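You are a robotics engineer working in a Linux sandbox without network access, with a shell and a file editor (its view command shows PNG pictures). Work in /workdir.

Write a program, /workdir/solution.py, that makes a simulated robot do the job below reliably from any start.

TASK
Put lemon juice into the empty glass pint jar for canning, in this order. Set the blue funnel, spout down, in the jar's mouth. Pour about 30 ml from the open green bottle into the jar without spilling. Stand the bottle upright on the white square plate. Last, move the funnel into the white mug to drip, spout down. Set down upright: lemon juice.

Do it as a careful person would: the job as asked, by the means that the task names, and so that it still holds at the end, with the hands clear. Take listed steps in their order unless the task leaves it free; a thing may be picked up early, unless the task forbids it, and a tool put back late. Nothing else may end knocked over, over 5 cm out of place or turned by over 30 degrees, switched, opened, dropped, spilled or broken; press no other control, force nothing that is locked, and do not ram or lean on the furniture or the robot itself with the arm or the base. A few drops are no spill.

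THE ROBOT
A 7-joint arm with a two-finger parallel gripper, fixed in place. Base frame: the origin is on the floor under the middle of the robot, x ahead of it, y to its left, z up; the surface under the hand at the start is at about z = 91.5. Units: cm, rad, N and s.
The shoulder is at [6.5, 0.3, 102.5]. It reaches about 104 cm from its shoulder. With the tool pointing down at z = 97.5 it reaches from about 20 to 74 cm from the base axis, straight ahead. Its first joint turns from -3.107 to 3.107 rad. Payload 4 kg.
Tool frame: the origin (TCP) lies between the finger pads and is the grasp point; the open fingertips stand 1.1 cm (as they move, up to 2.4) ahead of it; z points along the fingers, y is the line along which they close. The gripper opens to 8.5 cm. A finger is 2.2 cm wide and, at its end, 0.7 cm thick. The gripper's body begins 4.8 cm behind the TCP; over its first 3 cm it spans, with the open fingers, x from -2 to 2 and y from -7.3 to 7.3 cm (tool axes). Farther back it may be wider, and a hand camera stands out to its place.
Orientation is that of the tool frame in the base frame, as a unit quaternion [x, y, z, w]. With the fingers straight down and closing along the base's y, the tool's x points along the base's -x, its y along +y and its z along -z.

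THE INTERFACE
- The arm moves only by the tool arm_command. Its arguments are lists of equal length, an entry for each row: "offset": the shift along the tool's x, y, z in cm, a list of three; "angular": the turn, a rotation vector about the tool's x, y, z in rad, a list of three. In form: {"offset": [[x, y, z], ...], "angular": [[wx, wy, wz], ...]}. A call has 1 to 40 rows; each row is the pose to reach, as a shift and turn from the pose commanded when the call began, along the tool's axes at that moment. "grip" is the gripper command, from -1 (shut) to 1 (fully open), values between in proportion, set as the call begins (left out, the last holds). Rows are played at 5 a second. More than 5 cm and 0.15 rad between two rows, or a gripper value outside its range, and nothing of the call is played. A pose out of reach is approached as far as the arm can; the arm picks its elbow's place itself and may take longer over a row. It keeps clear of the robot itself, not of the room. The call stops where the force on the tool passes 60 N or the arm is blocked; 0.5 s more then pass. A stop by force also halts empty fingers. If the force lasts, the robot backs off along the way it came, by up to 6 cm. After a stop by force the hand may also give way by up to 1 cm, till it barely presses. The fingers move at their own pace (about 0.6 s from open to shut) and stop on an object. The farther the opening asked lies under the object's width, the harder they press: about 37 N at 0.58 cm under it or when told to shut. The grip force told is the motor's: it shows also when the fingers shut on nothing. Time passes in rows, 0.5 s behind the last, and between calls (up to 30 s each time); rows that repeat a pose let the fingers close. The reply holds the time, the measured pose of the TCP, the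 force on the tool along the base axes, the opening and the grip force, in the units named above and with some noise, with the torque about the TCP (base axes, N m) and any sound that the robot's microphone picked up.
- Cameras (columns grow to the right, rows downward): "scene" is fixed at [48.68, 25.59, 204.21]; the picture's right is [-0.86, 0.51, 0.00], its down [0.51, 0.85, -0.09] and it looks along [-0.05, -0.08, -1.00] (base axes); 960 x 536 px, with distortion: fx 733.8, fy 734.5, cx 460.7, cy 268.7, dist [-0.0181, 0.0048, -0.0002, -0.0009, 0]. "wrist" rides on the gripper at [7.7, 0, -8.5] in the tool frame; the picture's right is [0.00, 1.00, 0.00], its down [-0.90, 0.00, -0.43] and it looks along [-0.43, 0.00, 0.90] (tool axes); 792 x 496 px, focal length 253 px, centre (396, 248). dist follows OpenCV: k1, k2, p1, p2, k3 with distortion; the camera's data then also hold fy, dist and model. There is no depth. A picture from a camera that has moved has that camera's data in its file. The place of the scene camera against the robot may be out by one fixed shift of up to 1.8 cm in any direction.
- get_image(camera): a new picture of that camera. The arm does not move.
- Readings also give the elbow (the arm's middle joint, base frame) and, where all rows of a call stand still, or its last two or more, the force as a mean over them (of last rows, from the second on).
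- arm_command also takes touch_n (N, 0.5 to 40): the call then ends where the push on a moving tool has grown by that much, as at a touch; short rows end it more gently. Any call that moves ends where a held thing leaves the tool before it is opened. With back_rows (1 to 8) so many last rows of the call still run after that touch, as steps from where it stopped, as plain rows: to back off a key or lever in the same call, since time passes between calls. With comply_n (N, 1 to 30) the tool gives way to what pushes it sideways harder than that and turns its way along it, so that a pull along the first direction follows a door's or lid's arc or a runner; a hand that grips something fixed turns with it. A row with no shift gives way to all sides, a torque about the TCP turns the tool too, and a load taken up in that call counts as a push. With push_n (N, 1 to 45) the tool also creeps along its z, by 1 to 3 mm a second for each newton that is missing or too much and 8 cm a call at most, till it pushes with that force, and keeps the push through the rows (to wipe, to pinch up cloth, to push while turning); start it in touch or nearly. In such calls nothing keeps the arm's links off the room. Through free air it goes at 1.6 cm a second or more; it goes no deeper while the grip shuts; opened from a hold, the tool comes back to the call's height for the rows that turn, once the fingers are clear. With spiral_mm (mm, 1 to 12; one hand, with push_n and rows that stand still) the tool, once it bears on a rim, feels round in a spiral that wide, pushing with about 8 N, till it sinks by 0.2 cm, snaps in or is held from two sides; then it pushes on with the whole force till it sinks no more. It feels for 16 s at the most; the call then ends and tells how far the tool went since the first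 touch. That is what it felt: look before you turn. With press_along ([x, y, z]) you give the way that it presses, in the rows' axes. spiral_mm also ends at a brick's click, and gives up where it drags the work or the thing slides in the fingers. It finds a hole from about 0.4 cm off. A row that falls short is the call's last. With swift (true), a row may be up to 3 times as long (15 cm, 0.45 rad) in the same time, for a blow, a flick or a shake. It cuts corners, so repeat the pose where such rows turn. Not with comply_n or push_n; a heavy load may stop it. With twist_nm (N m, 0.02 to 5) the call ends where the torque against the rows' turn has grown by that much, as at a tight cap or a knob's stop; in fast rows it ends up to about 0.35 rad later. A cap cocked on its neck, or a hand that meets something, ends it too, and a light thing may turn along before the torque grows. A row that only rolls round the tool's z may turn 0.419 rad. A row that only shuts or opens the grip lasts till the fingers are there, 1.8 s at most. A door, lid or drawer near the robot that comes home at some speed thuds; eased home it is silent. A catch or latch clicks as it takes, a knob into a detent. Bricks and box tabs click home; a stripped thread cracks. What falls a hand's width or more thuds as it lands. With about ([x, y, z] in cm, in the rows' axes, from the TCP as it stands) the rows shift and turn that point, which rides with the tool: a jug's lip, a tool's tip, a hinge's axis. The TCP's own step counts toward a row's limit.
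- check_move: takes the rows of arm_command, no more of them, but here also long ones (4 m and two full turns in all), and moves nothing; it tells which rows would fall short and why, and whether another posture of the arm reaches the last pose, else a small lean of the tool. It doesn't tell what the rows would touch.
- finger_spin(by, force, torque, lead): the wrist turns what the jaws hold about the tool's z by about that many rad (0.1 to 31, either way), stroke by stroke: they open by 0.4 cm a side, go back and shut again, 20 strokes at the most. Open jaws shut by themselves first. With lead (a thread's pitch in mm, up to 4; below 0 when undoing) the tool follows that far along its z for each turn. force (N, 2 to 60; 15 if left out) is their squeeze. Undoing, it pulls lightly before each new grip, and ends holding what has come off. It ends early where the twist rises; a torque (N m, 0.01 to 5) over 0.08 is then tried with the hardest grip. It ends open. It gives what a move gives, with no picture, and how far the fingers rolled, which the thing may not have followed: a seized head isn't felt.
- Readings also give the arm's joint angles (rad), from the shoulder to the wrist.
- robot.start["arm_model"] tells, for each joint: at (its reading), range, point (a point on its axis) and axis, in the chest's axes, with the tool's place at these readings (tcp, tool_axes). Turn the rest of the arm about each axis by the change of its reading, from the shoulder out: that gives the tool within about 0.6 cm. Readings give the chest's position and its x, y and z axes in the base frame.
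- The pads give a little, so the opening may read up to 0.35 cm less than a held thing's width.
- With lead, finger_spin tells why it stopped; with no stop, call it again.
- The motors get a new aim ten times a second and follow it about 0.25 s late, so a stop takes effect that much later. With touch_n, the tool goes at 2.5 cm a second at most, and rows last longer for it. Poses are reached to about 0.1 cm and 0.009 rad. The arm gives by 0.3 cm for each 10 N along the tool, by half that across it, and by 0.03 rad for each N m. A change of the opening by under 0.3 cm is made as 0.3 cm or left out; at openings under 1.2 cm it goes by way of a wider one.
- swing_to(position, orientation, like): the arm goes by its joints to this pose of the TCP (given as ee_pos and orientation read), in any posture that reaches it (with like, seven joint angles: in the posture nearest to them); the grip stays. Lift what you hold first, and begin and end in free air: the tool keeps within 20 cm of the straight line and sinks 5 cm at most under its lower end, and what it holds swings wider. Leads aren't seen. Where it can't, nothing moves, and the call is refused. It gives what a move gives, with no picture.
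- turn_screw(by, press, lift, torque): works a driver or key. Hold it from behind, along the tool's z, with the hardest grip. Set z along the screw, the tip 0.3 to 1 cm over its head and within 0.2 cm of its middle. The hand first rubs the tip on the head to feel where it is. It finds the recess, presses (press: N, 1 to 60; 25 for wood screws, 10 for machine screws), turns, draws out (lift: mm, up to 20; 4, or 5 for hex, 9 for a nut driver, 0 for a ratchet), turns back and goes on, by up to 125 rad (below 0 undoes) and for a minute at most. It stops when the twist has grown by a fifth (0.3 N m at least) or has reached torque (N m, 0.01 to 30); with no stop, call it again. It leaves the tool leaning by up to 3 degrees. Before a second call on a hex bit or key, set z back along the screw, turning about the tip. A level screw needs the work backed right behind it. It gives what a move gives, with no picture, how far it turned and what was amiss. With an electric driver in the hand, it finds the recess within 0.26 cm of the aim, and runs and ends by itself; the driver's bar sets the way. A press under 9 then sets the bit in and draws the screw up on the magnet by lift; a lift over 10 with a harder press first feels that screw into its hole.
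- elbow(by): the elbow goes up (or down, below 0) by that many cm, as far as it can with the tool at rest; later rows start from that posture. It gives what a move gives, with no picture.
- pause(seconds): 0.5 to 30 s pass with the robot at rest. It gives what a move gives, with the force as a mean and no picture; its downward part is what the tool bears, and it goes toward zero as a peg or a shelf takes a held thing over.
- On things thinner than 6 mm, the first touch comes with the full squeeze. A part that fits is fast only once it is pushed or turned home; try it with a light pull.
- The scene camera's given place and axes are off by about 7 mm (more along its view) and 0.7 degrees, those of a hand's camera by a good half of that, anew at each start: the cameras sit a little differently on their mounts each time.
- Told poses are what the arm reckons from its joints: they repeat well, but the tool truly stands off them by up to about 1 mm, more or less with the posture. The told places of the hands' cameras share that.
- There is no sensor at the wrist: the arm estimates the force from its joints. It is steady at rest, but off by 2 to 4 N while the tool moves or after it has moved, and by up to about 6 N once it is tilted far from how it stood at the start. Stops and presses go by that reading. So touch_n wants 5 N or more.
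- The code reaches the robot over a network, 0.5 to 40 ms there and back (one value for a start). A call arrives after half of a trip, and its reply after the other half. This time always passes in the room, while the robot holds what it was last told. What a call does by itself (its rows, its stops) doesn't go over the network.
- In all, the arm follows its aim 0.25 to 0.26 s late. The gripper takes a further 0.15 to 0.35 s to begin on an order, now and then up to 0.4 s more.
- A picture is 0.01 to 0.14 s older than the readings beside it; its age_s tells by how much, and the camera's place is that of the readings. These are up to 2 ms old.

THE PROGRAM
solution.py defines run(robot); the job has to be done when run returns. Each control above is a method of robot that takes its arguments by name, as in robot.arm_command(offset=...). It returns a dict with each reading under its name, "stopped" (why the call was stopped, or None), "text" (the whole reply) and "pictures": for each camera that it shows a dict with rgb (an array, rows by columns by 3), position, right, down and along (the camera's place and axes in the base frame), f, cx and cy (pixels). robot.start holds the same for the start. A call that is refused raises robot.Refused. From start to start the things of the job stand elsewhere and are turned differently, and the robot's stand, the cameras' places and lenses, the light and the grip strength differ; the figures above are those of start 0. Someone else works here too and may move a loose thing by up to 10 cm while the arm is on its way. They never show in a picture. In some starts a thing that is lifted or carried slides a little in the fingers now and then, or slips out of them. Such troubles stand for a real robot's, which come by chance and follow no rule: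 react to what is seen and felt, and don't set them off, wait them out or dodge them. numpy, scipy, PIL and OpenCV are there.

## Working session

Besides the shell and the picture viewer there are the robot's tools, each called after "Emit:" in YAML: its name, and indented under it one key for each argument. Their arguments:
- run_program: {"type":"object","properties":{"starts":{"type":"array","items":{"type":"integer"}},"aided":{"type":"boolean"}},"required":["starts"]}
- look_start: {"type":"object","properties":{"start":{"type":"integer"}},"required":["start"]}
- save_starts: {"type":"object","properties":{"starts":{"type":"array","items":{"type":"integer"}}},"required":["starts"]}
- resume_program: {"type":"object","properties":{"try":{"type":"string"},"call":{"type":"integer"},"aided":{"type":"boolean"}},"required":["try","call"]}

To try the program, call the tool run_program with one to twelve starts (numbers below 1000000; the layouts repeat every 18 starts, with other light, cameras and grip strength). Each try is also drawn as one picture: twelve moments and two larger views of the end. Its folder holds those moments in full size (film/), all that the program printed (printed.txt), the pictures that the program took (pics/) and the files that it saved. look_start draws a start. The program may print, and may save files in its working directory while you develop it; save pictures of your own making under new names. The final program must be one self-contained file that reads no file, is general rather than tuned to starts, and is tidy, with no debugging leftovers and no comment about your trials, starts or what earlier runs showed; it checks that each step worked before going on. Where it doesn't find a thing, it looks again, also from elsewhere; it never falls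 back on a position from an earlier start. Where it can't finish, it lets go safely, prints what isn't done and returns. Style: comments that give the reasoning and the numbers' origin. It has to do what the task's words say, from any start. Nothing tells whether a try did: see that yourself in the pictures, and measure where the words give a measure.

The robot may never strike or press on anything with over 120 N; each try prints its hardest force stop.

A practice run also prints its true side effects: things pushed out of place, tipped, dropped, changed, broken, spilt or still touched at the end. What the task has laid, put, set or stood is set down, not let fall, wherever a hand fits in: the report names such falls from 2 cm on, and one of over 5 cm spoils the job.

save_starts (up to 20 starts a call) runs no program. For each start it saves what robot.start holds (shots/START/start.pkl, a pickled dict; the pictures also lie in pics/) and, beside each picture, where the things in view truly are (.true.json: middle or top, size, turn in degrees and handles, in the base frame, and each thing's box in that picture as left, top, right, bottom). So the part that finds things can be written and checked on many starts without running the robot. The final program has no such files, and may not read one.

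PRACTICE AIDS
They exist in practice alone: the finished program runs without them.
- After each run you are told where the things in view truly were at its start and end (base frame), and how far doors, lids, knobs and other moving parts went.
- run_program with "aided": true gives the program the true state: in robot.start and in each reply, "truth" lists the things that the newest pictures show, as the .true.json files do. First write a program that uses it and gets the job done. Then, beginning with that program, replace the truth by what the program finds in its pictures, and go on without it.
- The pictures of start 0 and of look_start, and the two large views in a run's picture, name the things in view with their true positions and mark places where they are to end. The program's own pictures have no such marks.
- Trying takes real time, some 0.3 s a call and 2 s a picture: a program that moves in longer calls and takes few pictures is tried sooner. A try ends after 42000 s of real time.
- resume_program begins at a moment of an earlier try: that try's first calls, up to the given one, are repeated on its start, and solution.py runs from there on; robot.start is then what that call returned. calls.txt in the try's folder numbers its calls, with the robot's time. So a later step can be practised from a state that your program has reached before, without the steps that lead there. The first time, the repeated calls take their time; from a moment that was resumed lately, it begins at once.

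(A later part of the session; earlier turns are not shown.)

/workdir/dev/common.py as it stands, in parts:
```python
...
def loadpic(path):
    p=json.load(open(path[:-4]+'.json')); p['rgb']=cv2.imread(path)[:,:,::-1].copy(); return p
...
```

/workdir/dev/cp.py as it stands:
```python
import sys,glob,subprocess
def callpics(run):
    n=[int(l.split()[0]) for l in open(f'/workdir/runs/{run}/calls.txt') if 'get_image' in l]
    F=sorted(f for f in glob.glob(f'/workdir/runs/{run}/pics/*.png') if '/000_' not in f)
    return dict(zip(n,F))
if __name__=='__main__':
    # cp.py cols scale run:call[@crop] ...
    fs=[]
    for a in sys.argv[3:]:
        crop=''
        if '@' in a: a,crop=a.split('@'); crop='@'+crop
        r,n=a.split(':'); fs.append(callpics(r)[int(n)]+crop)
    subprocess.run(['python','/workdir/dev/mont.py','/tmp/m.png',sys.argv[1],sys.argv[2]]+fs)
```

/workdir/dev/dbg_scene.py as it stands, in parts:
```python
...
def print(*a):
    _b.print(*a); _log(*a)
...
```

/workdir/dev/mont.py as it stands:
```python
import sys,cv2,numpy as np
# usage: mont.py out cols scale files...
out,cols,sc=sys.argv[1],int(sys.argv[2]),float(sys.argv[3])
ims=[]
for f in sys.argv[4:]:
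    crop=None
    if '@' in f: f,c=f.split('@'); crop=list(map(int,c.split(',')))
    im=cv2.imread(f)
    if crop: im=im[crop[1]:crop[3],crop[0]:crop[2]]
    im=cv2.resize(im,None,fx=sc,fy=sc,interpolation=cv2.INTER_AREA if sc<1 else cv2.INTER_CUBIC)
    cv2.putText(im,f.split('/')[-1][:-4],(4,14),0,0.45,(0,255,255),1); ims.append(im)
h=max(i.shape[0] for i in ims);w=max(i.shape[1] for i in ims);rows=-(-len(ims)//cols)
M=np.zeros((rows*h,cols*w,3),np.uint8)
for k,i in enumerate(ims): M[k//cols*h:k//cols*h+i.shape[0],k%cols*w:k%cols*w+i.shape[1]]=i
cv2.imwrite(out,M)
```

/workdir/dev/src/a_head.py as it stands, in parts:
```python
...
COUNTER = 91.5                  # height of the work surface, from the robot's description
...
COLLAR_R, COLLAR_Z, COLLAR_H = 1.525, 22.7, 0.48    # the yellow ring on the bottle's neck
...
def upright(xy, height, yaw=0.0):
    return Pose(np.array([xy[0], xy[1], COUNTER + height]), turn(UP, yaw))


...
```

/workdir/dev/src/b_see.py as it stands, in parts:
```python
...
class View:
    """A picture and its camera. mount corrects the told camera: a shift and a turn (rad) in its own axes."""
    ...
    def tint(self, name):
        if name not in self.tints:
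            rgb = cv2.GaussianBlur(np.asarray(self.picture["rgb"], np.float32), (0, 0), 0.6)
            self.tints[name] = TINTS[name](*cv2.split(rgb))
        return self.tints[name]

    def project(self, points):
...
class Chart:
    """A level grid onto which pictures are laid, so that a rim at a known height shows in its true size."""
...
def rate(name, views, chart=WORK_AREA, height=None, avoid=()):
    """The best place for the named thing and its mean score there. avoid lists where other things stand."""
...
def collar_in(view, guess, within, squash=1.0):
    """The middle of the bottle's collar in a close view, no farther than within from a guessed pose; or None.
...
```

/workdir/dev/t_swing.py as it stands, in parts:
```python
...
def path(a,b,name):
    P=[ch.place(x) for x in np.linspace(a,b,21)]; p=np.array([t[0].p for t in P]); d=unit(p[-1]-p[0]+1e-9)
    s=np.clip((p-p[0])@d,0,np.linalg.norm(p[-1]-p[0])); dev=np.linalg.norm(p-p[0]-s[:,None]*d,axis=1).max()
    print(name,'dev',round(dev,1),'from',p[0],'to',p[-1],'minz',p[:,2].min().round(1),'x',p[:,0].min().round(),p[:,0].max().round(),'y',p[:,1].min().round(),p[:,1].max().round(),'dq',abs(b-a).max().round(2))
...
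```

```bash
cd /workdir/dev; P=../runs/018_start24/pics; python mont.py /tmp/m.png 2 1.0 $P/005_scene.png $P/006_wrist.png $P/008_wrist.png $P/011_wrist.png $P/013_wrist.png $P/021_wrist.png; cat common.py; head -12 ../runs/018_start24/log.txt
```

```text
import numpy as np, cv2, json, pickle
from scipy.spatial.transform import Rotation as Rot
def load(i): return pickle.load(open(f'/workdir/shots/{i}/start.pkl','rb'))
def truth(i):
    T={}
    for c in ['scene','wrist']:
        for t in json.load(open(f'/workdir/shots/{i}/pics/000_{c}.true.json'))['things']: T[t['name']]=t
    return T
def camK(p):
    return np.array([[p['f'],0,p['cx']],[0,p.get('fy',p['f']),p['cy']],[0,0,1.]]), np.array(p.get('dist',[0,0,0,0,0]),float)
def camR(p): return np.array([p['right'],p['down'],p['along']],float)
def proj(p,X):
    K,d=camK(p); X=np.asarray(X,float).reshape(-1,3)
    Y=(X-np.array(p['position']))@camR(p).T
    return cv2.projectPoints(Y,np.zeros(3),np.zeros(3),K,d)[0].reshape(-1,2)
def ray(p,uv):
    K,d=camK(p); n=cv2.undistortPoints(np.asarray(uv,float).reshape(-1,1,2),K,d).reshape(-1,2)
    return np.c_[n,np.ones(len(n))]@camR(p)
def onz(p,uv,z):
    r=ray(p,uv); c=np.array(p['position']); return c+r*((z-c[2])/r[:,2])[:,None]
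def ony(p,uv,y):
    r=ray(p,uv); c=np.array(p['position']); return c+r*((y-c[1])/r[:,1])[:,None]
def tri(ps,uvs):
    A=np.zeros((3,3));b=np.zeros(3)
    for p,uv in zip(ps,uvs):
        r=ray(p,uv)[0]; r/=np.linalg.norm(r); M=np.eye(3)-np.outer(r,r); A+=M; b+=M@np.array(p['position'])
    return np.linalg.solve(A,b)
def loadpic(path):
    p=json.load(open(path[:-4]+'.json')); p['rgb']=cv2.imread(path)[:,:,::-1].copy(); return p
np.set_printoptions(precision=3,suppress=True,linewidth=160)
def corr(p,c):
    q=dict(p); R=camR(p); q['position']=np.array(p['position'])+c[:3]@R
    R2=Rot.from_rotvec(c[3:]).as_matrix().T@R; q['right'],q['down'],q['along']=R2; return q
def circ(c,r,z,n=120): t=np.linspace(0,2*np.pi,n,endpoint=False); return np.c_[c[0]+r*np.cos(t),c[1]+r*np.sin(t),np.full(n,z)]
def rz(p,uv,ax):
    r=ray(p,uv); c=np.array(p['position']); d=np.array(ax)-c[:2]
    t=(r[:,:2]@d)/(r[:,:2]**2).sum(1); X=c+r*t[:,None]
    e=X[:,:2]-ax; s=np.sign(r[:,0]*e[:,1]-r[:,1]*e[:,0])
    return np.c_[s*np.linalg.norm(e,axis=1),X[:,2]-91.5].round(2)
def overlay(p,ctr,half,pts,size=540):
    u=proj(p,ctr)[0]; x0,y0=int(u[0]-half),int(u[1]-half); s=size/(2*half)
    im=cv2.warpAffine(p['rgb'][...,::-1].copy(),np.array([[s,0,-s*(x0-.5)-.5],[0,s,-s*(y0-.5)-.5]]),(size,size),flags=cv2.INTER_CUBIC)
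    for P in pts:
        for u in (proj(p,P)-[x0,y0]+.5)*s-.5: cv2.circle(im,tuple(np.round(u).astype(int)),1,(0,0,255),-1)
    return im
#3 t10 swing [0.012, -0.49, 0.131, 1.473, -0.003, 1.552, 0.117]
   support [1.   0.65 0.51 1.  ]
Trying again, as the jar was not found.
#14 t25 swing [0.028, -0.496, 0.136, 1.48, 0.002, 1.545, 0.108]
   support [1.   0.21 0.59 1.  ]
Trying again, as the jar was not found.
#25 t37 swing [0.024, -0.496, 0.133, 1.48, 0.002, 1.543, 0.112]
   support [1.   0.63 0.52 1.  ]
Trying again, as the jar was not found.
#36 t52 swing [0.026, -0.496, 0.134, 1.482, 0.002, 1.543, 0.115]
   support [1.   0.22 0.63 1.  ]
Trying again, as the jar was not found.
```

View /tmp/m.png

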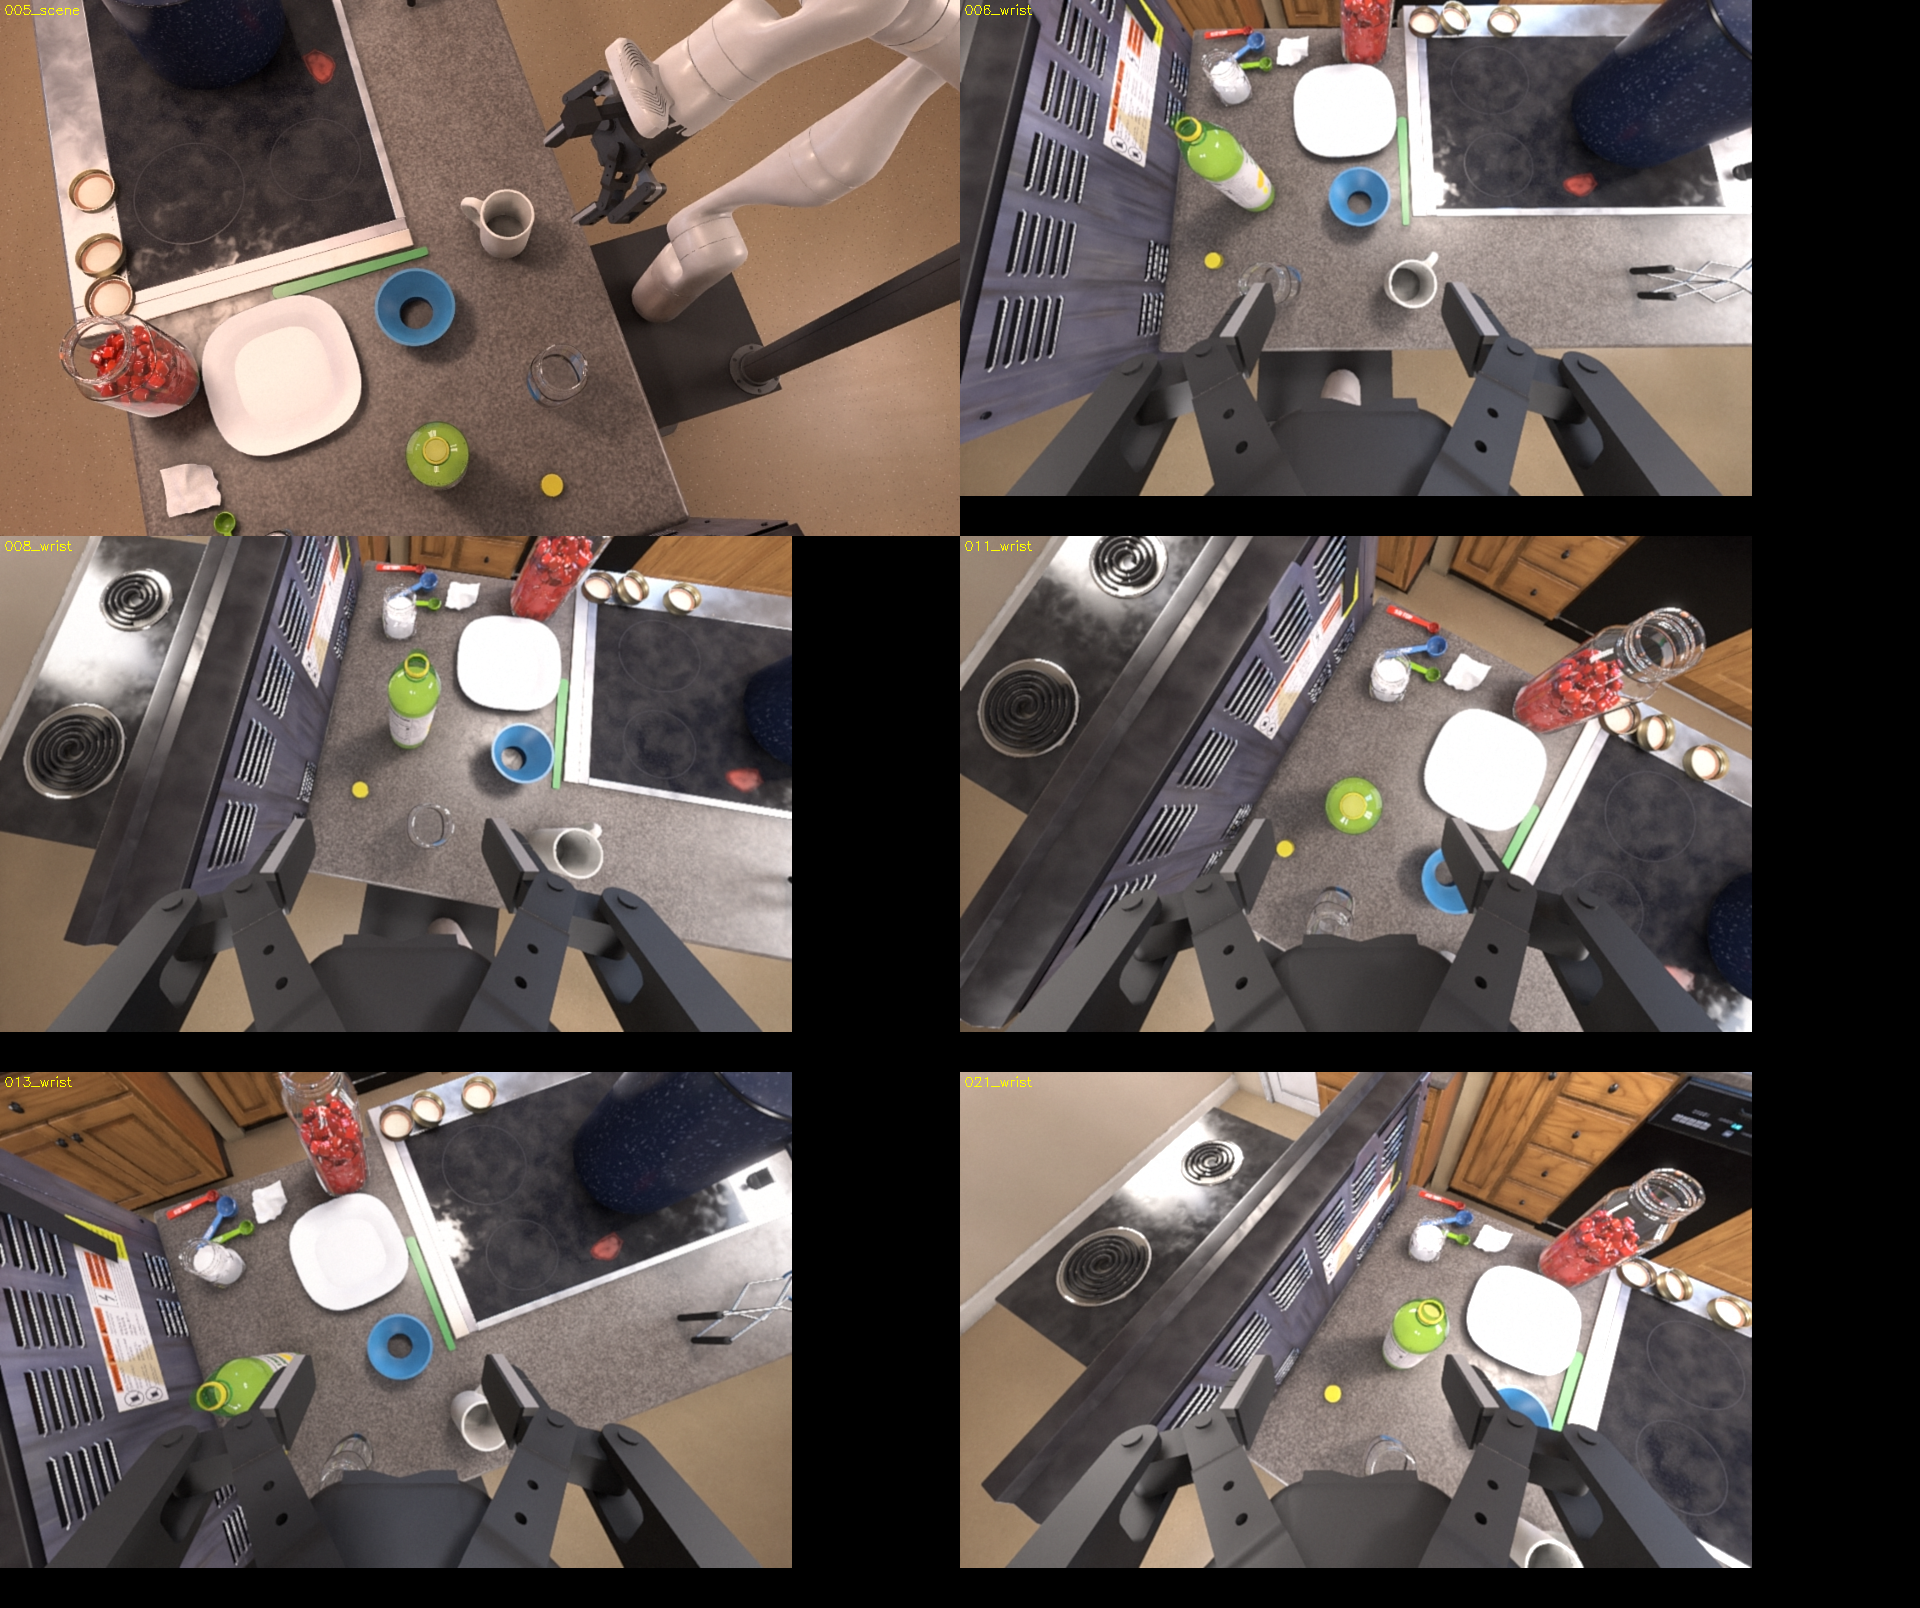

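```bash
cd /workdir/runs; ls 018_start20; echo == 20; grep -v "SNAP\|support" 018_start20/log.txt | sed -n '/#9[0-9] /,/#150 /p' | cut -c1-220; echo == 26;  grep -v "SNAP" 018_start26/log.txt | head -50 | cut -c1-220
```

```text
calls.txt
film
film.png
log.txt
pics
printed.txt
solution.py
== 20
#94 t157 survey real388 f[ 51.41  14.34 107.92] l0.2 bottle[63.77 28.94] plate[70.39 -1.62] berries[88.77 -6.81] mug[ 34.72 -12.54] jar[51.41 14.34] st36.0
#95 t157 has_room True [63.77 28.94] real398
#96 t173 swing [1.738, -0.527, 1.885, 1.541, 2.22, -1.328, -1.471]
route the bottle: gap1.4 cost5.6 
#98 t180 bottle [63.73 28.82]  T[63.7, 29.0, 103.7] tilt0 z[91.5, 115.8]
#101 t181 bottle [63.64 29.1 ]  T[63.7, 29.0, 103.7] tilt0 z[91.5, 115.8]
#108 t188 held b [ 63.53  29.24 104.57] lean0.8 [-0.48 -0.1  14.91] o7.1 g21.6  T[63.6, 29.2, 104.6] tilt0 z[92.4, 116.8]
#110 t191 held b [ 63.55  29.17 104.59] lean0.5 [-0.46 -0.11 14.88] o7.1 g21.5  T[63.6, 29.2, 104.6] tilt0 z[92.4, 116.8]
#110 t191 juice 789.6
dip juice759.6 want30.0 [69.73 78.61] 19
route the pouring place: gap2.7 cost2.0 (80, -1)
  #111 STOP stopped in row 5: the held thing left the tool; the commanded pose is  [63.68, 28.71, 114.17] [3.2, -0.6, 11.3]
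Trying again, as a move did not arrive (stopped in row 5: the held thing left the tool; the commanded pose is now the measured one).
  #112 STOP stopped in row 5: the arm was blocked; the commanded pose is now the m [64.38, 28.8, 114.48] [2.7, 0.6, -1.3]
  #113 STOP stopped in row 3: the force on the tool changed by as much as was aske [64.3, 28.85, 114.5] [1.9, 0.9, -1.9]
  #114 STOP stopped in row 3: the force on the tool changed by as much as was aske [64.3, 28.83, 114.52] [1.9, 0.7, -1.5]
#114 lower 8.63661675772373
#119 t220 swing [0.042, -0.496, 0.145, 1.48, 0.002, 1.543, 0.11]
#127 t228 survey real574 f[ 51.42  14.33 107.99] l0.4 bottle[63.68 29.18] plate[70.34 -1.64] berries[88.86 -6.85] mug[ 34.72 -12.51] jar[51.42 14.33] st36.0
#128 t228 has_room True [63.68 29.18] real583
#129 t243 swing [1.735, -0.531, 1.876, 1.543, 2.225, -1.323, -1.48]
route the bottle: gap1.4 cost5.8 
#131 t251 bottle [63.67 29.  ]  T[63.6, 29.2, 103.7] tilt0 z[91.5, 115.8]
#134 t252 bottle [63.57 29.35]  T[63.6, 29.2, 103.7] tilt0 z[91.5, 115.8]
#141 t259 held b [ 63.57  29.44 104.58] lean1.2 [-0.52 -0.04 14.86] o6.96 g24.1  T[63.6, 29.3, 104.6] tilt0 z[92.4, 116.8]
#143 t261 held b [ 63.54  29.42 104.62] lean1.0 [-0.48 -0.04 14.8 ] o6.96 g25.2  T[63.5, 29.3, 104.6] tilt0 z[92.4, 116.8]
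#143 t261 juice 789.9
dip juice759.9 want30.0 [69.72 78.59] 19
route the pouring place: gap2.7 cost1.9 (80, -1)
#149 t271 held b [ 63.93  12.18 116.01] lean0.6 [-0.47 -0.06 15.03] o6.93 g24.2  T[63.9, 12.1, 116.0] tilt1 z[103.7, 128.3]
#149 t271 juice 790.3
dip juice790.3 want29.0 [67.54 77.14] 18
#152 t277 held b [ 63.78  11.99 110.19] lean67.5 [-0.38 -0.13 14.98] o6.96 g25.1  T[63.9, 12.0, 110.3] tilt67 z[100.6, 120.0]
#152 t277 funnel [ 51.3   14.17 105.  ] lean0.6  T[51.3, 14.4, 105.1] tilt0 z[102.1, 108.0]
#159 t291 held b [ 64.06  12.24 116.16] lean1.1 [-0.46 -0.06 15.08] o6.93 g23.8  T[64.0, 12.1, 116.2] tilt1 z[103.9, 128.4]
#159 t291 juice 755.5
route the plate: gap4.5 cost0.2 
#164 t297 held b [ 70.34  -1.65 106.9 ] lean1.8 [-0.35 -0.06 15.55] o6.93 g23.4  T[70.3, -1.7, 106.9] tilt0 z[94.7, 119.1]
  #166 STOP stopped in row 10: the force on the tool changed by as much as was ask [70.19, -2.02, 107.43] [1.7, 0.4, -1.2]
#166 lower 0.9807367466123935
#167 t300 held b [ 70.32  -1.66 104.13] lean0.7 [-0.33 -0.06 15.5 ] o6.93 g23.7  T[70.3, -1.7, 104.1] tilt1 z[91.9, 116.4]
#172 t320 swing [0.038, -0.494, 0.143, 1.477, 0.002, 1.546, 0.112]
#180 t328 survey real1396 f[ 51.43  14.33 107.97] l0.4 bottle[70.54 -1.94] plate[70.34 -1.64] berries[89.99 -6.82] mug[ 34.72 -12.51] jar[51.43 14.33] st36.0
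route the funnel: gap2.8 cost2.9 
#183 t333 funnel [ 51.4   14.29 105.09] lean0.4  T[51.3, 14.4, 105.1] tilt0 z[102.1, 108.0]
#186 t335 funnel [ 51.38  14.33 105.12] lean0.3  T[51.3, 14.4, 105.1] tilt0 z[102.1, 108.0]
#192 t342 held f [ 51.39  14.4  106.64] lean0.3 [-3.65 -3.71 -0.5 ]  T[51.4, 14.4, 106.6] tilt0 z[103.6, 109.5]
route the mug: gap2.8 cost2.4 
#198 t348 held f [ 36.08  -0.17 110.  ] lean0.5 [-3.67 -3.69 -0.54]  T[36.1, -0.1, 110.0] tilt0 z[107.0, 112.9]
mouth [ 34.61 -12.72] -> [ 34.61 -12.67] cam [ 34.5  -12.65 119.48]
#202 t352 held f [ 34.63 -12.55 105.48] lean0.2 [-3.66 -3.74 -0.55]  T[34.6, -12.5, 105.5] tilt1 z[102.5, 108.4]
  #204 STOP stopped in row 13: the force on the tool changed by as much as was ask [30.96, -16.39, 104.05] [-0.4, -0.1, 1.0]
#204 lower 1.051186614908218
#206 t360 seated [ 34.61 -12.67]  T[35.0, -10.8, 96.2] tilt0 z[91.5, 101.0]
#209 t368 swing [0.031, -0.494, 0.136, 1.478, 0.003, 1.546, 0.108]
#217 t376 survey real1510 f[ 34.63 -12.6  104.52] l1.6 bottle[70.54 -1.94] plate[70.34 -1.64] berries[90.01 -6.83] mug[ 34.63 -12.6 ] jar[51.3  14.48] st36.0
Done: 35 ml poured.
== 26
#3 t11 swing [0.052, -0.494, 0.145, 1.477, 0.009, 1.55, 0.103]
   support [1.   0.39 0.54 1.  ]
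#11 t18 survey real27 f[50.9  -2.26 97.26] l0.2 bottle[63.94 14.3 ] plate[70.32 -6.54] berries[ 89.2  -11.82] mug[32.1 -8.7] jar[31.2  12.64] st31.2
#12 t18 has_room True [63.94 14.3 ] real43
route the funnel: gap4.1 cost1.5 
   support [1.]
#14 t33 funnel [50.79 -2.1  94.35] lean0.1  T[50.9, -2.3, 94.4] tilt0 z[91.5, 97.3]
   support [0.89]
#17 t34 funnel [50.79 -2.11 94.36] lean0.0  T[50.9, -2.3, 94.4] tilt0 z[91.5, 97.3]
   support [1.   0.37 0.54 1.   0.91]
   support [0.58]
#23 t42 held f [51.   -2.33 95.64] lean0.2 [-2.63  4.61 -0.23]  T[51.0, -2.2, 95.9] tilt1 z[92.9, 98.9]
route the jar: gap4.9 cost0.5 
   support [0.72]
#29 t48 held f [ 38.6    2.77 109.03] lean0.7 [-2.64  4.45 -0.43]  T[38.7, 2.8, 109.0] tilt0 z[106.1, 112.0]
mouth [30.96 12.44] -> [31.06 12.53] cam [ 31.23  12.99 118.81]
   support [0.72]
#33 t51 held f [ 31.03  12.51 108.85] lean0.2 [-2.67  4.44 -0.41]  T[31.1, 12.5, 108.9] tilt0 z[105.9, 111.9]
  #35 STOP stopped in row 6: the force on the tool changed by as much as was aske [26.04, 13.88, 109.5] [0.6, 0.7, 0.8]
#35 lower 2.9645761419727705
   support [0.73]
#37 t55 held f [ 31.07  12.52 108.69] lean0.7 [-2.65  4.38 -0.52]  T[31.1, 12.5, 108.7] tilt1 z[105.6, 111.8]
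  #39 STOP stopped in row 6: the force on the tool changed by as much as was aske [26.11, 13.82, 109.49] [-0.8, -0.1, 1.0]
#39 lower 3.0592983809124803
   support [0.72]
#41 t59 held f [ 31.09  12.56 108.64] lean0.5 [-2.64  4.41 -0.5 ]  T[31.2, 12.5, 108.6] tilt1 z[105.6, 111.7]
  #43 STOP stopped in row 6: the force on the tool changed by as much as was aske [26.46, 13.86, 109.56] [-0.4, 1.0, 0.4]
#43 lower 3.10782083555425
   support [0.72]
#45 t63 held f [ 31.36  12.55 108.62] lean0.1 [-2.62  4.4  -0.49]  T[31.4, 12.5, 108.6] tilt1 z[105.6, 111.6]
  #47 STOP stopped in row 6: the force on the tool changed by as much as was aske [26.26, 14.11, 109.58] [0.6, -1.5, -0.9]
#47 lower 3.122770619033176
   support [0.72]
#49 t67 held f [ 31.19  12.78 108.68] lean0.0 [-2.64  4.43 -0.47]  T[31.3, 12.8, 108.7] tilt0 z[105.7, 111.6]
  #51 STOP stopped in row 5: the force on the tool changed by as much as was aske [25.97, 14.04, 109.66] [0.8, -0.6, 2.5]
#51 lower 3.1844347227784056
   support [0.72]
#53 t71 held f [ 30.92  12.75 108.69] lean0.3 [-2.62  4.44 -0.48]  T[31.0, 12.7, 108.7] tilt0 z[105.8, 111.6]
  #55 STOP stopped in row 6: the force on the tool changed by as much as was aske [25.84, 13.9, 109.61] [0.5, 0.0, 1.0]
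#55 lower 3.1352551059313214
   support [0.73]
#57 t75 held f [ 30.77  12.58 108.72] lean0.1 [-2.67  4.43 -0.46]  T[30.8, 12.6, 108.7] tilt1 z[105.8, 111.7]
  #59 STOP stopped in row 13: the force on the tool changed by as much as was ask [25.92, 13.6, 107.48] [-0.2, -1.1, 0.3]
#59 lower 0.985115000613547
#61 t83 seated [31.06 12.53]  T[31.1, 12.4, 97.9] tilt0 z[91.5, 104.3]
#64 t88 swing [0.035, -0.494, 0.147, 1.478, -0.002, 1.546, 0.115]
   support [0.78 1.   0.63 0.45]
#72 t95 survey real168 f[ 30.93  12.5  107.92] l0.3 bottle[63.95 14.25] plate[70.24 -6.46] berries[ 89.18 -11.82] mug[32.09 -8.7 ] jar[30.93 12.5 ] st31.2
#73 t95 has_room True [63.95 14.25] real176
#74 t110 swing [1.731, -0.527, 1.88, 1.548, 2.218, -1.323, -1.468]
```

```bash
cd /workdir/runs; echo == 27; grep -v "SNAP\|support" 018_start27/log.txt | sed -n '/#7[0-9] /,/#190 /p' | cut -c1-220; echo == 22;  grep -v "SNAP\|support" 018_start22/log.txt | sed -n '/#5[0-9] /,/#107 /p' | cut -c1-220; grep -n "swing\|efus" 018_start22/calls.txt | cut -c1-250
```

```text
== 27
#70 t114 has_room True [68.66 27.89] real233
#71 t131 swing [1.731, -0.529, 1.873, 1.546, 2.225, -1.319, -1.473]
route the bottle: gap2.9 cost1.5 
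#73 t139 bottle [68.75 27.96]  T[68.6, 27.8, 103.7] tilt0 z[91.5, 115.8]
#76 t141 bottle [68.75 27.99]  T[68.6, 27.8, 103.7] tilt0 z[91.5, 115.8]
#83 t149 held b [ 69.03  28.27 104.73] lean1.7 [-0.58  0.15 14.71] o7.06 g23.7  T[68.8, 28.0, 104.6] tilt0 z[92.4, 116.8]
#85 t151 held b [ 69.01  28.22 104.75] lean1.3 [-0.54  0.14 14.69] o7.06 g24.1  T[68.8, 27.9, 104.6] tilt0 z[92.4, 116.8]
#85 t151 juice 702.5
dip juice672.5 want30.0 [73.71 81.68] 19
route the pouring place: gap2.9 cost1.4 (80, -1)
#91 t160 held b [ 59.08  15.64 116.19] lean0.2 [-0.51  0.11 14.71] o7.06 g24.1  T[58.9, 15.4, 116.0] tilt2 z[103.7, 128.3]
#91 t160 juice 702.5
dip juice702.5 want29.0 [72.6  80.82] 18
#94 t167 held b [ 59.28  15.53 110.26] lean72.6 [-0.47  0.06 14.69] o7.1 g24.8  T[59.4, 15.3, 110.1] tilt72 z[101.9, 118.3]
#94 t167 funnel [ 46.5   17.84 105.13] lean0.5  T[46.5, 17.7, 105.1] tilt0 z[102.2, 108.0]
#101 t181 held b [ 59.09  15.76 115.78] lean1.5 [-0.47  0.08 15.15] o7.06 g24.2  T[59.0, 15.5, 115.7] tilt0 z[103.5, 127.8]
#101 t181 juice 677.1
dip juice677.1 want3.6 [73.55 81.05] 7
#104 t187 held b [ 59.34  15.54 110.46] lean73.3 [-0.42  0.02 15.07] o7.1 g25.4  T[59.5, 15.3, 110.4] tilt73 z[102.4, 118.3]
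#104 t187 funnel [ 46.49  17.85 105.13] lean0.4  T[46.5, 17.7, 105.1] tilt0 z[102.2, 108.0]
Trying again, as the bottle has slid too far to be poured from.
  #117 STOP stopped in row 5: the force on the tool changed by as much as was aske [68.66, 27.86, 107.27] [0.9, -1.2, -4.7]
#117 lower 0.5902935076634463
#122 t226 swing [0.031, -0.496, 0.133, 1.48, 0.007, 1.545, 0.105]
#130 t234 survey real1403 f[ 46.61  17.79 107.91] l0.3 bottle[68.78 28.14] plate[75.38 -1.45] berries[95.9  -6.66] mug[39.5   2.11] jar[46.61 17.79] st36.4
#131 t234 has_room True [68.78 28.14] real1412
#132 t250 swing [1.733, -0.529, 1.876, 1.548, 2.22, -1.321, -1.47]
route the bottle: gap2.9 cost1.5 
Trying again, as the bottle has been moved.
#137 t270 swing [0.038, -0.497, 0.143, 1.482, 0.002, 1.539, 0.11]
#145 t276 survey real1503 f[ 46.59  17.84 107.9 ] l0.2 bottle[68.77 28.2 ] plate[75.4  -1.43] berries[96.4  -6.79] mug[39.51  2.1 ] jar[46.59 17.84] st36.4
#146 t276 has_room True [68.77 28.2 ] real1512
#147 t293 swing [1.735, -0.527, 1.881, 1.543, 2.222, -1.325, -1.468]
route the bottle: gap2.9 cost1.5 
Trying again, as the bottle has been moved.
#152 t312 swing [0.031, -0.497, 0.136, 1.482, 0.005, 1.541, 0.108]
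#160 t320 survey real1601 f[ 46.59  17.78 107.93] l0.3 bottle[68.75 28.15] plate[75.37 -1.43] berries[95.77 -6.82] mug[39.5   2.11] jar[46.59 17.78] st36.4
#161 t320 has_room True [68.75 28.15] real1609
#162 t337 swing [1.742, -0.531, 1.885, 1.536, 2.227, -1.332, -1.477]
route the bottle: gap2.9 cost1.5 
#164 t344 bottle [68.81 28.23]  T[68.7, 28.1, 103.7] tilt0 z[91.5, 115.8]
#167 t346 bottle [68.91 28.3 ]  T[68.7, 28.1, 103.7] tilt0 z[91.5, 115.8]
#174 t354 held b [ 69.13  28.64 104.64] lean2.4 [-0.72  0.12 14.87] o7.1 g23.8  T[69.0, 28.3, 104.5] tilt0 z[92.3, 116.8]
#176 t356 held b [ 69.1   28.54 104.7 ] lean1.6 [-0.64  0.12 14.82] o7.1 g23.8  T[69.0, 28.3, 104.6] tilt0 z[92.3, 116.8]
#176 t356 juice 670.2
dip juice640.2 want30.0 [74.76 82.64] 19
route the pouring place: gap2.9 cost1.4 (80, -1)
#182 t365 held b [ 59.05  15.65 116.16] lean0.2 [-0.69  0.07 14.85] o7.1 g24.4  T[58.9, 15.4, 116.0] tilt1 z[103.7, 128.3]
#182 t365 juice 671.2
route the plate: gap5.3 cost0.2 
#187 t372 held b [ 75.05  -2.02 106.89] lean0.2 [ 0.05  0.13 15.19] o7.1 g23.8  T[75.2, -1.6, 106.7] tilt0 z[94.5, 118.9]
  #189 STOP stopped in row 10: the force on the tool changed by as much as was ask [75.35, -1.34, 107.25] [0.0, 0.1, -2.9]
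#189 lower 1.161417096210556
#190 t376 held b [ 75.72  -0.86 104.18] lean1.0 [-0.55  0.08 15.28] o7.1 g23.7  T[75.6, -1.0, 104.1] tilt0 z[91.9, 116.3]
== 22
#50 t85 held f [ 43.54  14.5  108.83] lean0.4 [ 0.17 -5.11 -0.52]  T[43.6, 14.7, 108.9] tilt0 z[105.9, 111.8]
  #52 STOP stopped in row 13: the force on the tool changed by as much as was ask [43.77, 9.46, 107.45] [-1.7, 0.0, 0.1]
#52 lower 1.0203565020424037
#54 t93 seated [43.59 14.54]  T[43.6, 14.8, 97.9] tilt0 z[91.5, 104.3]
Trying again, as it found no way there; nothing moved.
#59 t104 swing [0.026, -0.496, 0.136, 1.48, 0.0, 1.543, 0.113]
#67 t112 survey real226 f[ 43.62  14.57 107.93] l0.7 bottle[57.51 26.29] plate[75.26 -1.76] berries[94.81 -7.19] mug[42.23  0.4 ] jar[43.62 14.57] st36.0
#68 t112 has_room True [57.51 26.29] real237
#69 t128 swing [1.733, -0.531, 1.878, 1.545, 2.224, -1.325, -1.471]
route the bottle: gap2.9 cost4.0 
#71 t137 bottle [57.59 26.28]  T[57.6, 26.5, 103.7] tilt0 z[91.5, 115.8]
#74 t138 bottle [57.51 26.49]  T[57.6, 26.5, 103.7] tilt0 z[91.5, 115.8]
#81 t145 held b [ 57.56  26.83 104.6 ] lean2.0 [-0.62  0.03 14.98] o6.95 g32.7  T[57.6, 26.6, 104.6] tilt1 z[92.4, 116.9]
#83 t147 held b [ 57.59  26.76 104.6 ] lean1.4 [-0.57  0.04 14.93] o6.95 g32.5  T[57.7, 26.6, 104.6] tilt1 z[92.4, 116.8]
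#83 t147 juice 731.0
dip juice701.0 want30.0 [72.66 80.79] 19
route the pouring place: gap2.9 cost2.1 (90, -1)
#89 t156 held b [ 56.31  14.59 116.14] lean0.6 [-0.54  0.03 14.99] o6.95 g31.8  T[56.3, 14.5, 116.2] tilt2 z[103.8, 128.5]
#89 t156 juice 731.9
dip juice731.9 want29.0 [71.27 79.8 ] 18
#92 t163 held b [ 56.48  14.47 110.52] lean71.5 [-0.5  -0.01 14.91] o6.95 g31.3  T[56.7, 14.4, 110.6] tilt72 z[101.8, 119.4]
#92 t163 funnel [ 43.56  14.55 105.03] lean0.6  T[43.7, 14.7, 105.1] tilt0 z[102.1, 108.0]
#99 t177 held b [ 56.35  14.72 116.09] lean1.0 [-0.55  0.01 15.05] o6.95 g31.4  T[56.4, 14.6, 116.2] tilt1 z[103.9, 128.4]
#99 t177 juice 693.1
route the plate: gap5.1 cost0.3 
#104 t184 held b [ 75.26  -1.79 107.39] lean0.1 [-0.53  0.01 14.96] o6.92 g31.5  T[75.3, -1.8, 107.5] tilt2 z[95.1, 119.8]
  #106 STOP stopped in row 11: the force on the tool changed by as much as was ask [74.98, -2.22, 106.87] [-3.2, -1.0, -5.5]
#106 lower 1.0125894890059612
#107 t188 held b [ 75.27  -1.74 104.1 ] lean0.5 [-0.54  0.02 14.97] o6.92 g30.9  T[75.3, -1.8, 104.1] tilt2 z[91.8, 116.5]
3:3 11.0 s swing_to
20:20 44.3 s swing_to
59:59 103.6 s swing_to
69:69 127.9 s swing_to
112:112 204.8 s swing_to
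149:149 252.0 s swing_to
```

```bash
cd /workdir/dev; sed -n '132,136p;147,151p;162,165p' ../runs/018_start27/calls.txt; python cp.py 3 0.8 018_start27:134 018_start27:149 018_start27:164 018_start26:29 018_start26:33 018_start26:57
```

```text
132 250.1 s swing_to
133 257.5 s arm_command
134 257.5 s get_image
135 258.5 s arm_command
136 259.8 s arm_command
147 293.1 s swing_to
148 300.7 s arm_command
149 300.7 s get_image
150 301.7 s arm_command
151 303.0 s arm_command
162 336.6 s swing_to
163 344.1 s arm_command
164 344.1 s get_image
165 344.2 s get_image
```

View /tmp/m.png

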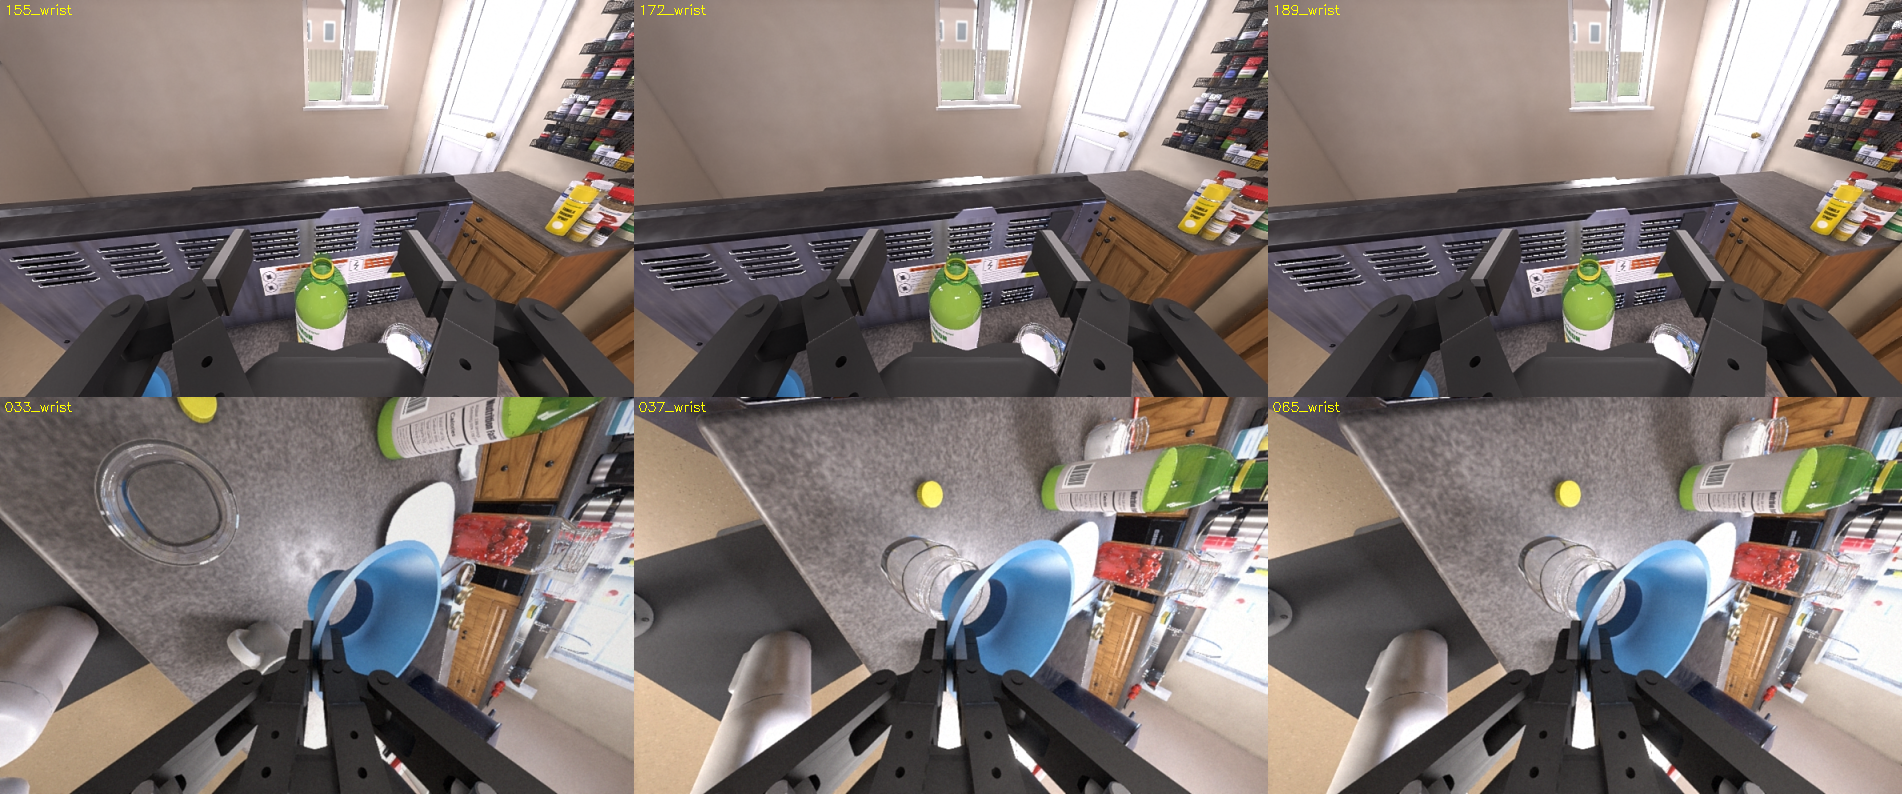

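```bash
cd /workdir/dev; cat t_held.py | head -30; cat jarvol.py | head -20; cat > /tmp/t.py <<'EOF'
import sys; sys.path.insert(0,'/workdir/dev')
import os; os.chdir('/workdir/dev')
import common as C
from cp import callpics
exec(open('src/a_head.py').read()); exec(open('src/b_see.py').read())
ims=[]
for n in (134,149,164,167):
    v=View(C.loadpic(callpics('018_start27')[n]))
    u=v.project(np.array([68.75,28.15,COUNTER+COLLAR_Z])).astype(int)
    y=(v.tint("yellow") > 0.35 * (v.tint("grey") + 15))
    r=40 if n!=167 else 80
    a=v.picture['rgb'][max(u[1]-r,0):u[1]+r,u[0]-r:u[0]+r,::-1]; m=y[max(u[1]-r,0):u[1]+r,u[0]-r:u[0]+r]
    ims.append(np.vstack([cv2.resize(a,(400,400),interpolation=cv2.INTER_NEAREST),cv2.resize(np.dstack([m*255]*3).astype(np.uint8),(400,400),interpolation=cv2.INTER_NEAREST)]))
    print(n, v.place, collar_in(v, upright([68.75,28.15],COLLAR_Z),5), rate('collar',[v],Chart((68.75,28.15),12,0.1)), rate('bottle',[v],Chart((68.75,28.15),12)))
cv2.imwrite('/tmp/m.png',np.hstack(ims))
EOF
python /tmp/t.py
```

```text
exec(open('t_run.py').read())
import re
def callpics(run):
    """call number -> picture file"""
    n=[int(l.split()[0]) for l in open(f'/workdir/runs/{run}/calls.txt') if 'get_image' in l]
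    F=sorted(f for f in glob.glob(f'/workdir/runs/{run}/pics/*.png') if '/000_' not in f)
    assert len(n)==len(F); return dict(zip(n,F))
def toolpose(p):
    R=np.array([p['right'],p['down'],p['along']]).T@np.array([[0,1,0],[-.9063,0,-.4226],[-.4226,0,.9063]]); return Pose(np.array(p['position'])-R@CAMERA,R)
if __name__=='__main__':
    ims=[]
    for run,ns in (('011_start5',[209,213]),('011_start16',[87,237])):
        m=calib(run); cp=callpics(run)
        for n in ns:
            v=View(C.loadpic(cp[n]),m); im=v.picture['rgb'][...,::-1].copy(); t=v.tint('blue')
            ims+= [im[100:420,150:640], cv2.cvtColor(np.clip(t*2+60,0,255).astype(np.uint8),cv2.COLOR_GRAY2BGR)[100:420,150:640]]
    grid(ims,4,'/tmp/m.png')
exec(open('t_held.py').read().split("if __name__")[0])
import re
def mount_of(run):
    cp=callpics(run); log=open(f'/workdir/runs/{run}/log.txt').read().split('\n')
    k=[j for j,l in enumerate(log) if 'held f' in l][0]
    near=[int(l.split()[0][1:]) for l in log[:k] if ' funnel [' in l][-1]; sv=[int(l.split()[0][1:]) for l in log[:k] if 'survey' in l][-1]
    V=[View(C.loadpic(cp[c])) for c in (sv-6,sv-4,sv-2,sv,near)]
    g=upright(rate('funnel',V[:4])[0],FUNNEL_H)
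    f=fit_funnel(V[:4],g,STANDING,mount=np.zeros(6)); return fit_funnel(V,f.pose,STANDING,mount=f.mount).mount
if __name__=='__main__':
  ims=[]
  for run in sys.argv[1:]:
    cp=callpics(run); m=mount_of(run); log=open(f'/workdir/runs/{run}/log.txt').read().split('\n')
    l=[l for l in log if 'survey' in l][-2]; xy=np.array(re.search(r'jar\[(.*?)\]',l).group(1).split(),float); n0=int(l.split()[0][1:])
    V=[View(C.loadpic(cp[c]),m) for c in cp if c>=n0-6 and 'wrist' in cp[c]]
    ch=Chart(xy,5.5,.04)
    def mask(v,h):
        px=v.project(ch.points(h)); ok=v.shows(px).all()
        im=cv2.remap(v.picture['rgb'].astype(np.float32),px.astype(np.float32),None,cv2.INTER_LINEAR)
        y=(im[...,1]-im[...,2]); return np.clip((y-15)/45,0,1)*(im[...,0]>.8*im[...,1])*ok
134 [ 65.64  10.36 135.73] [ 68.562  25.78  117.551] (array([69.289, 28.337]), 0.5136601328849792) (array([69.146, 27.707]), 0.8804550170898438)
149 [ 65.65  10.55 135.76] [ 68.799  26.634 116.623] (array([69.328, 28.402]), 0.5058303475379944) (array([69.172, 27.766]), 0.8838144540786743)
164 [ 65.67  10.34 135.88] [ 69.226  28.073 114.586] (array([69.281, 28.358]), 0.5075189471244812) (array([69.143, 27.739]), 0.882847785949707)
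167 [ 65.64  10.36 115.46] [ 69.345  28.114 114.668] (array([70.299, 32.25 ]), 0.40356576442718506) (array([68.945, 26.39 ]), 0.8411779999732971)
```

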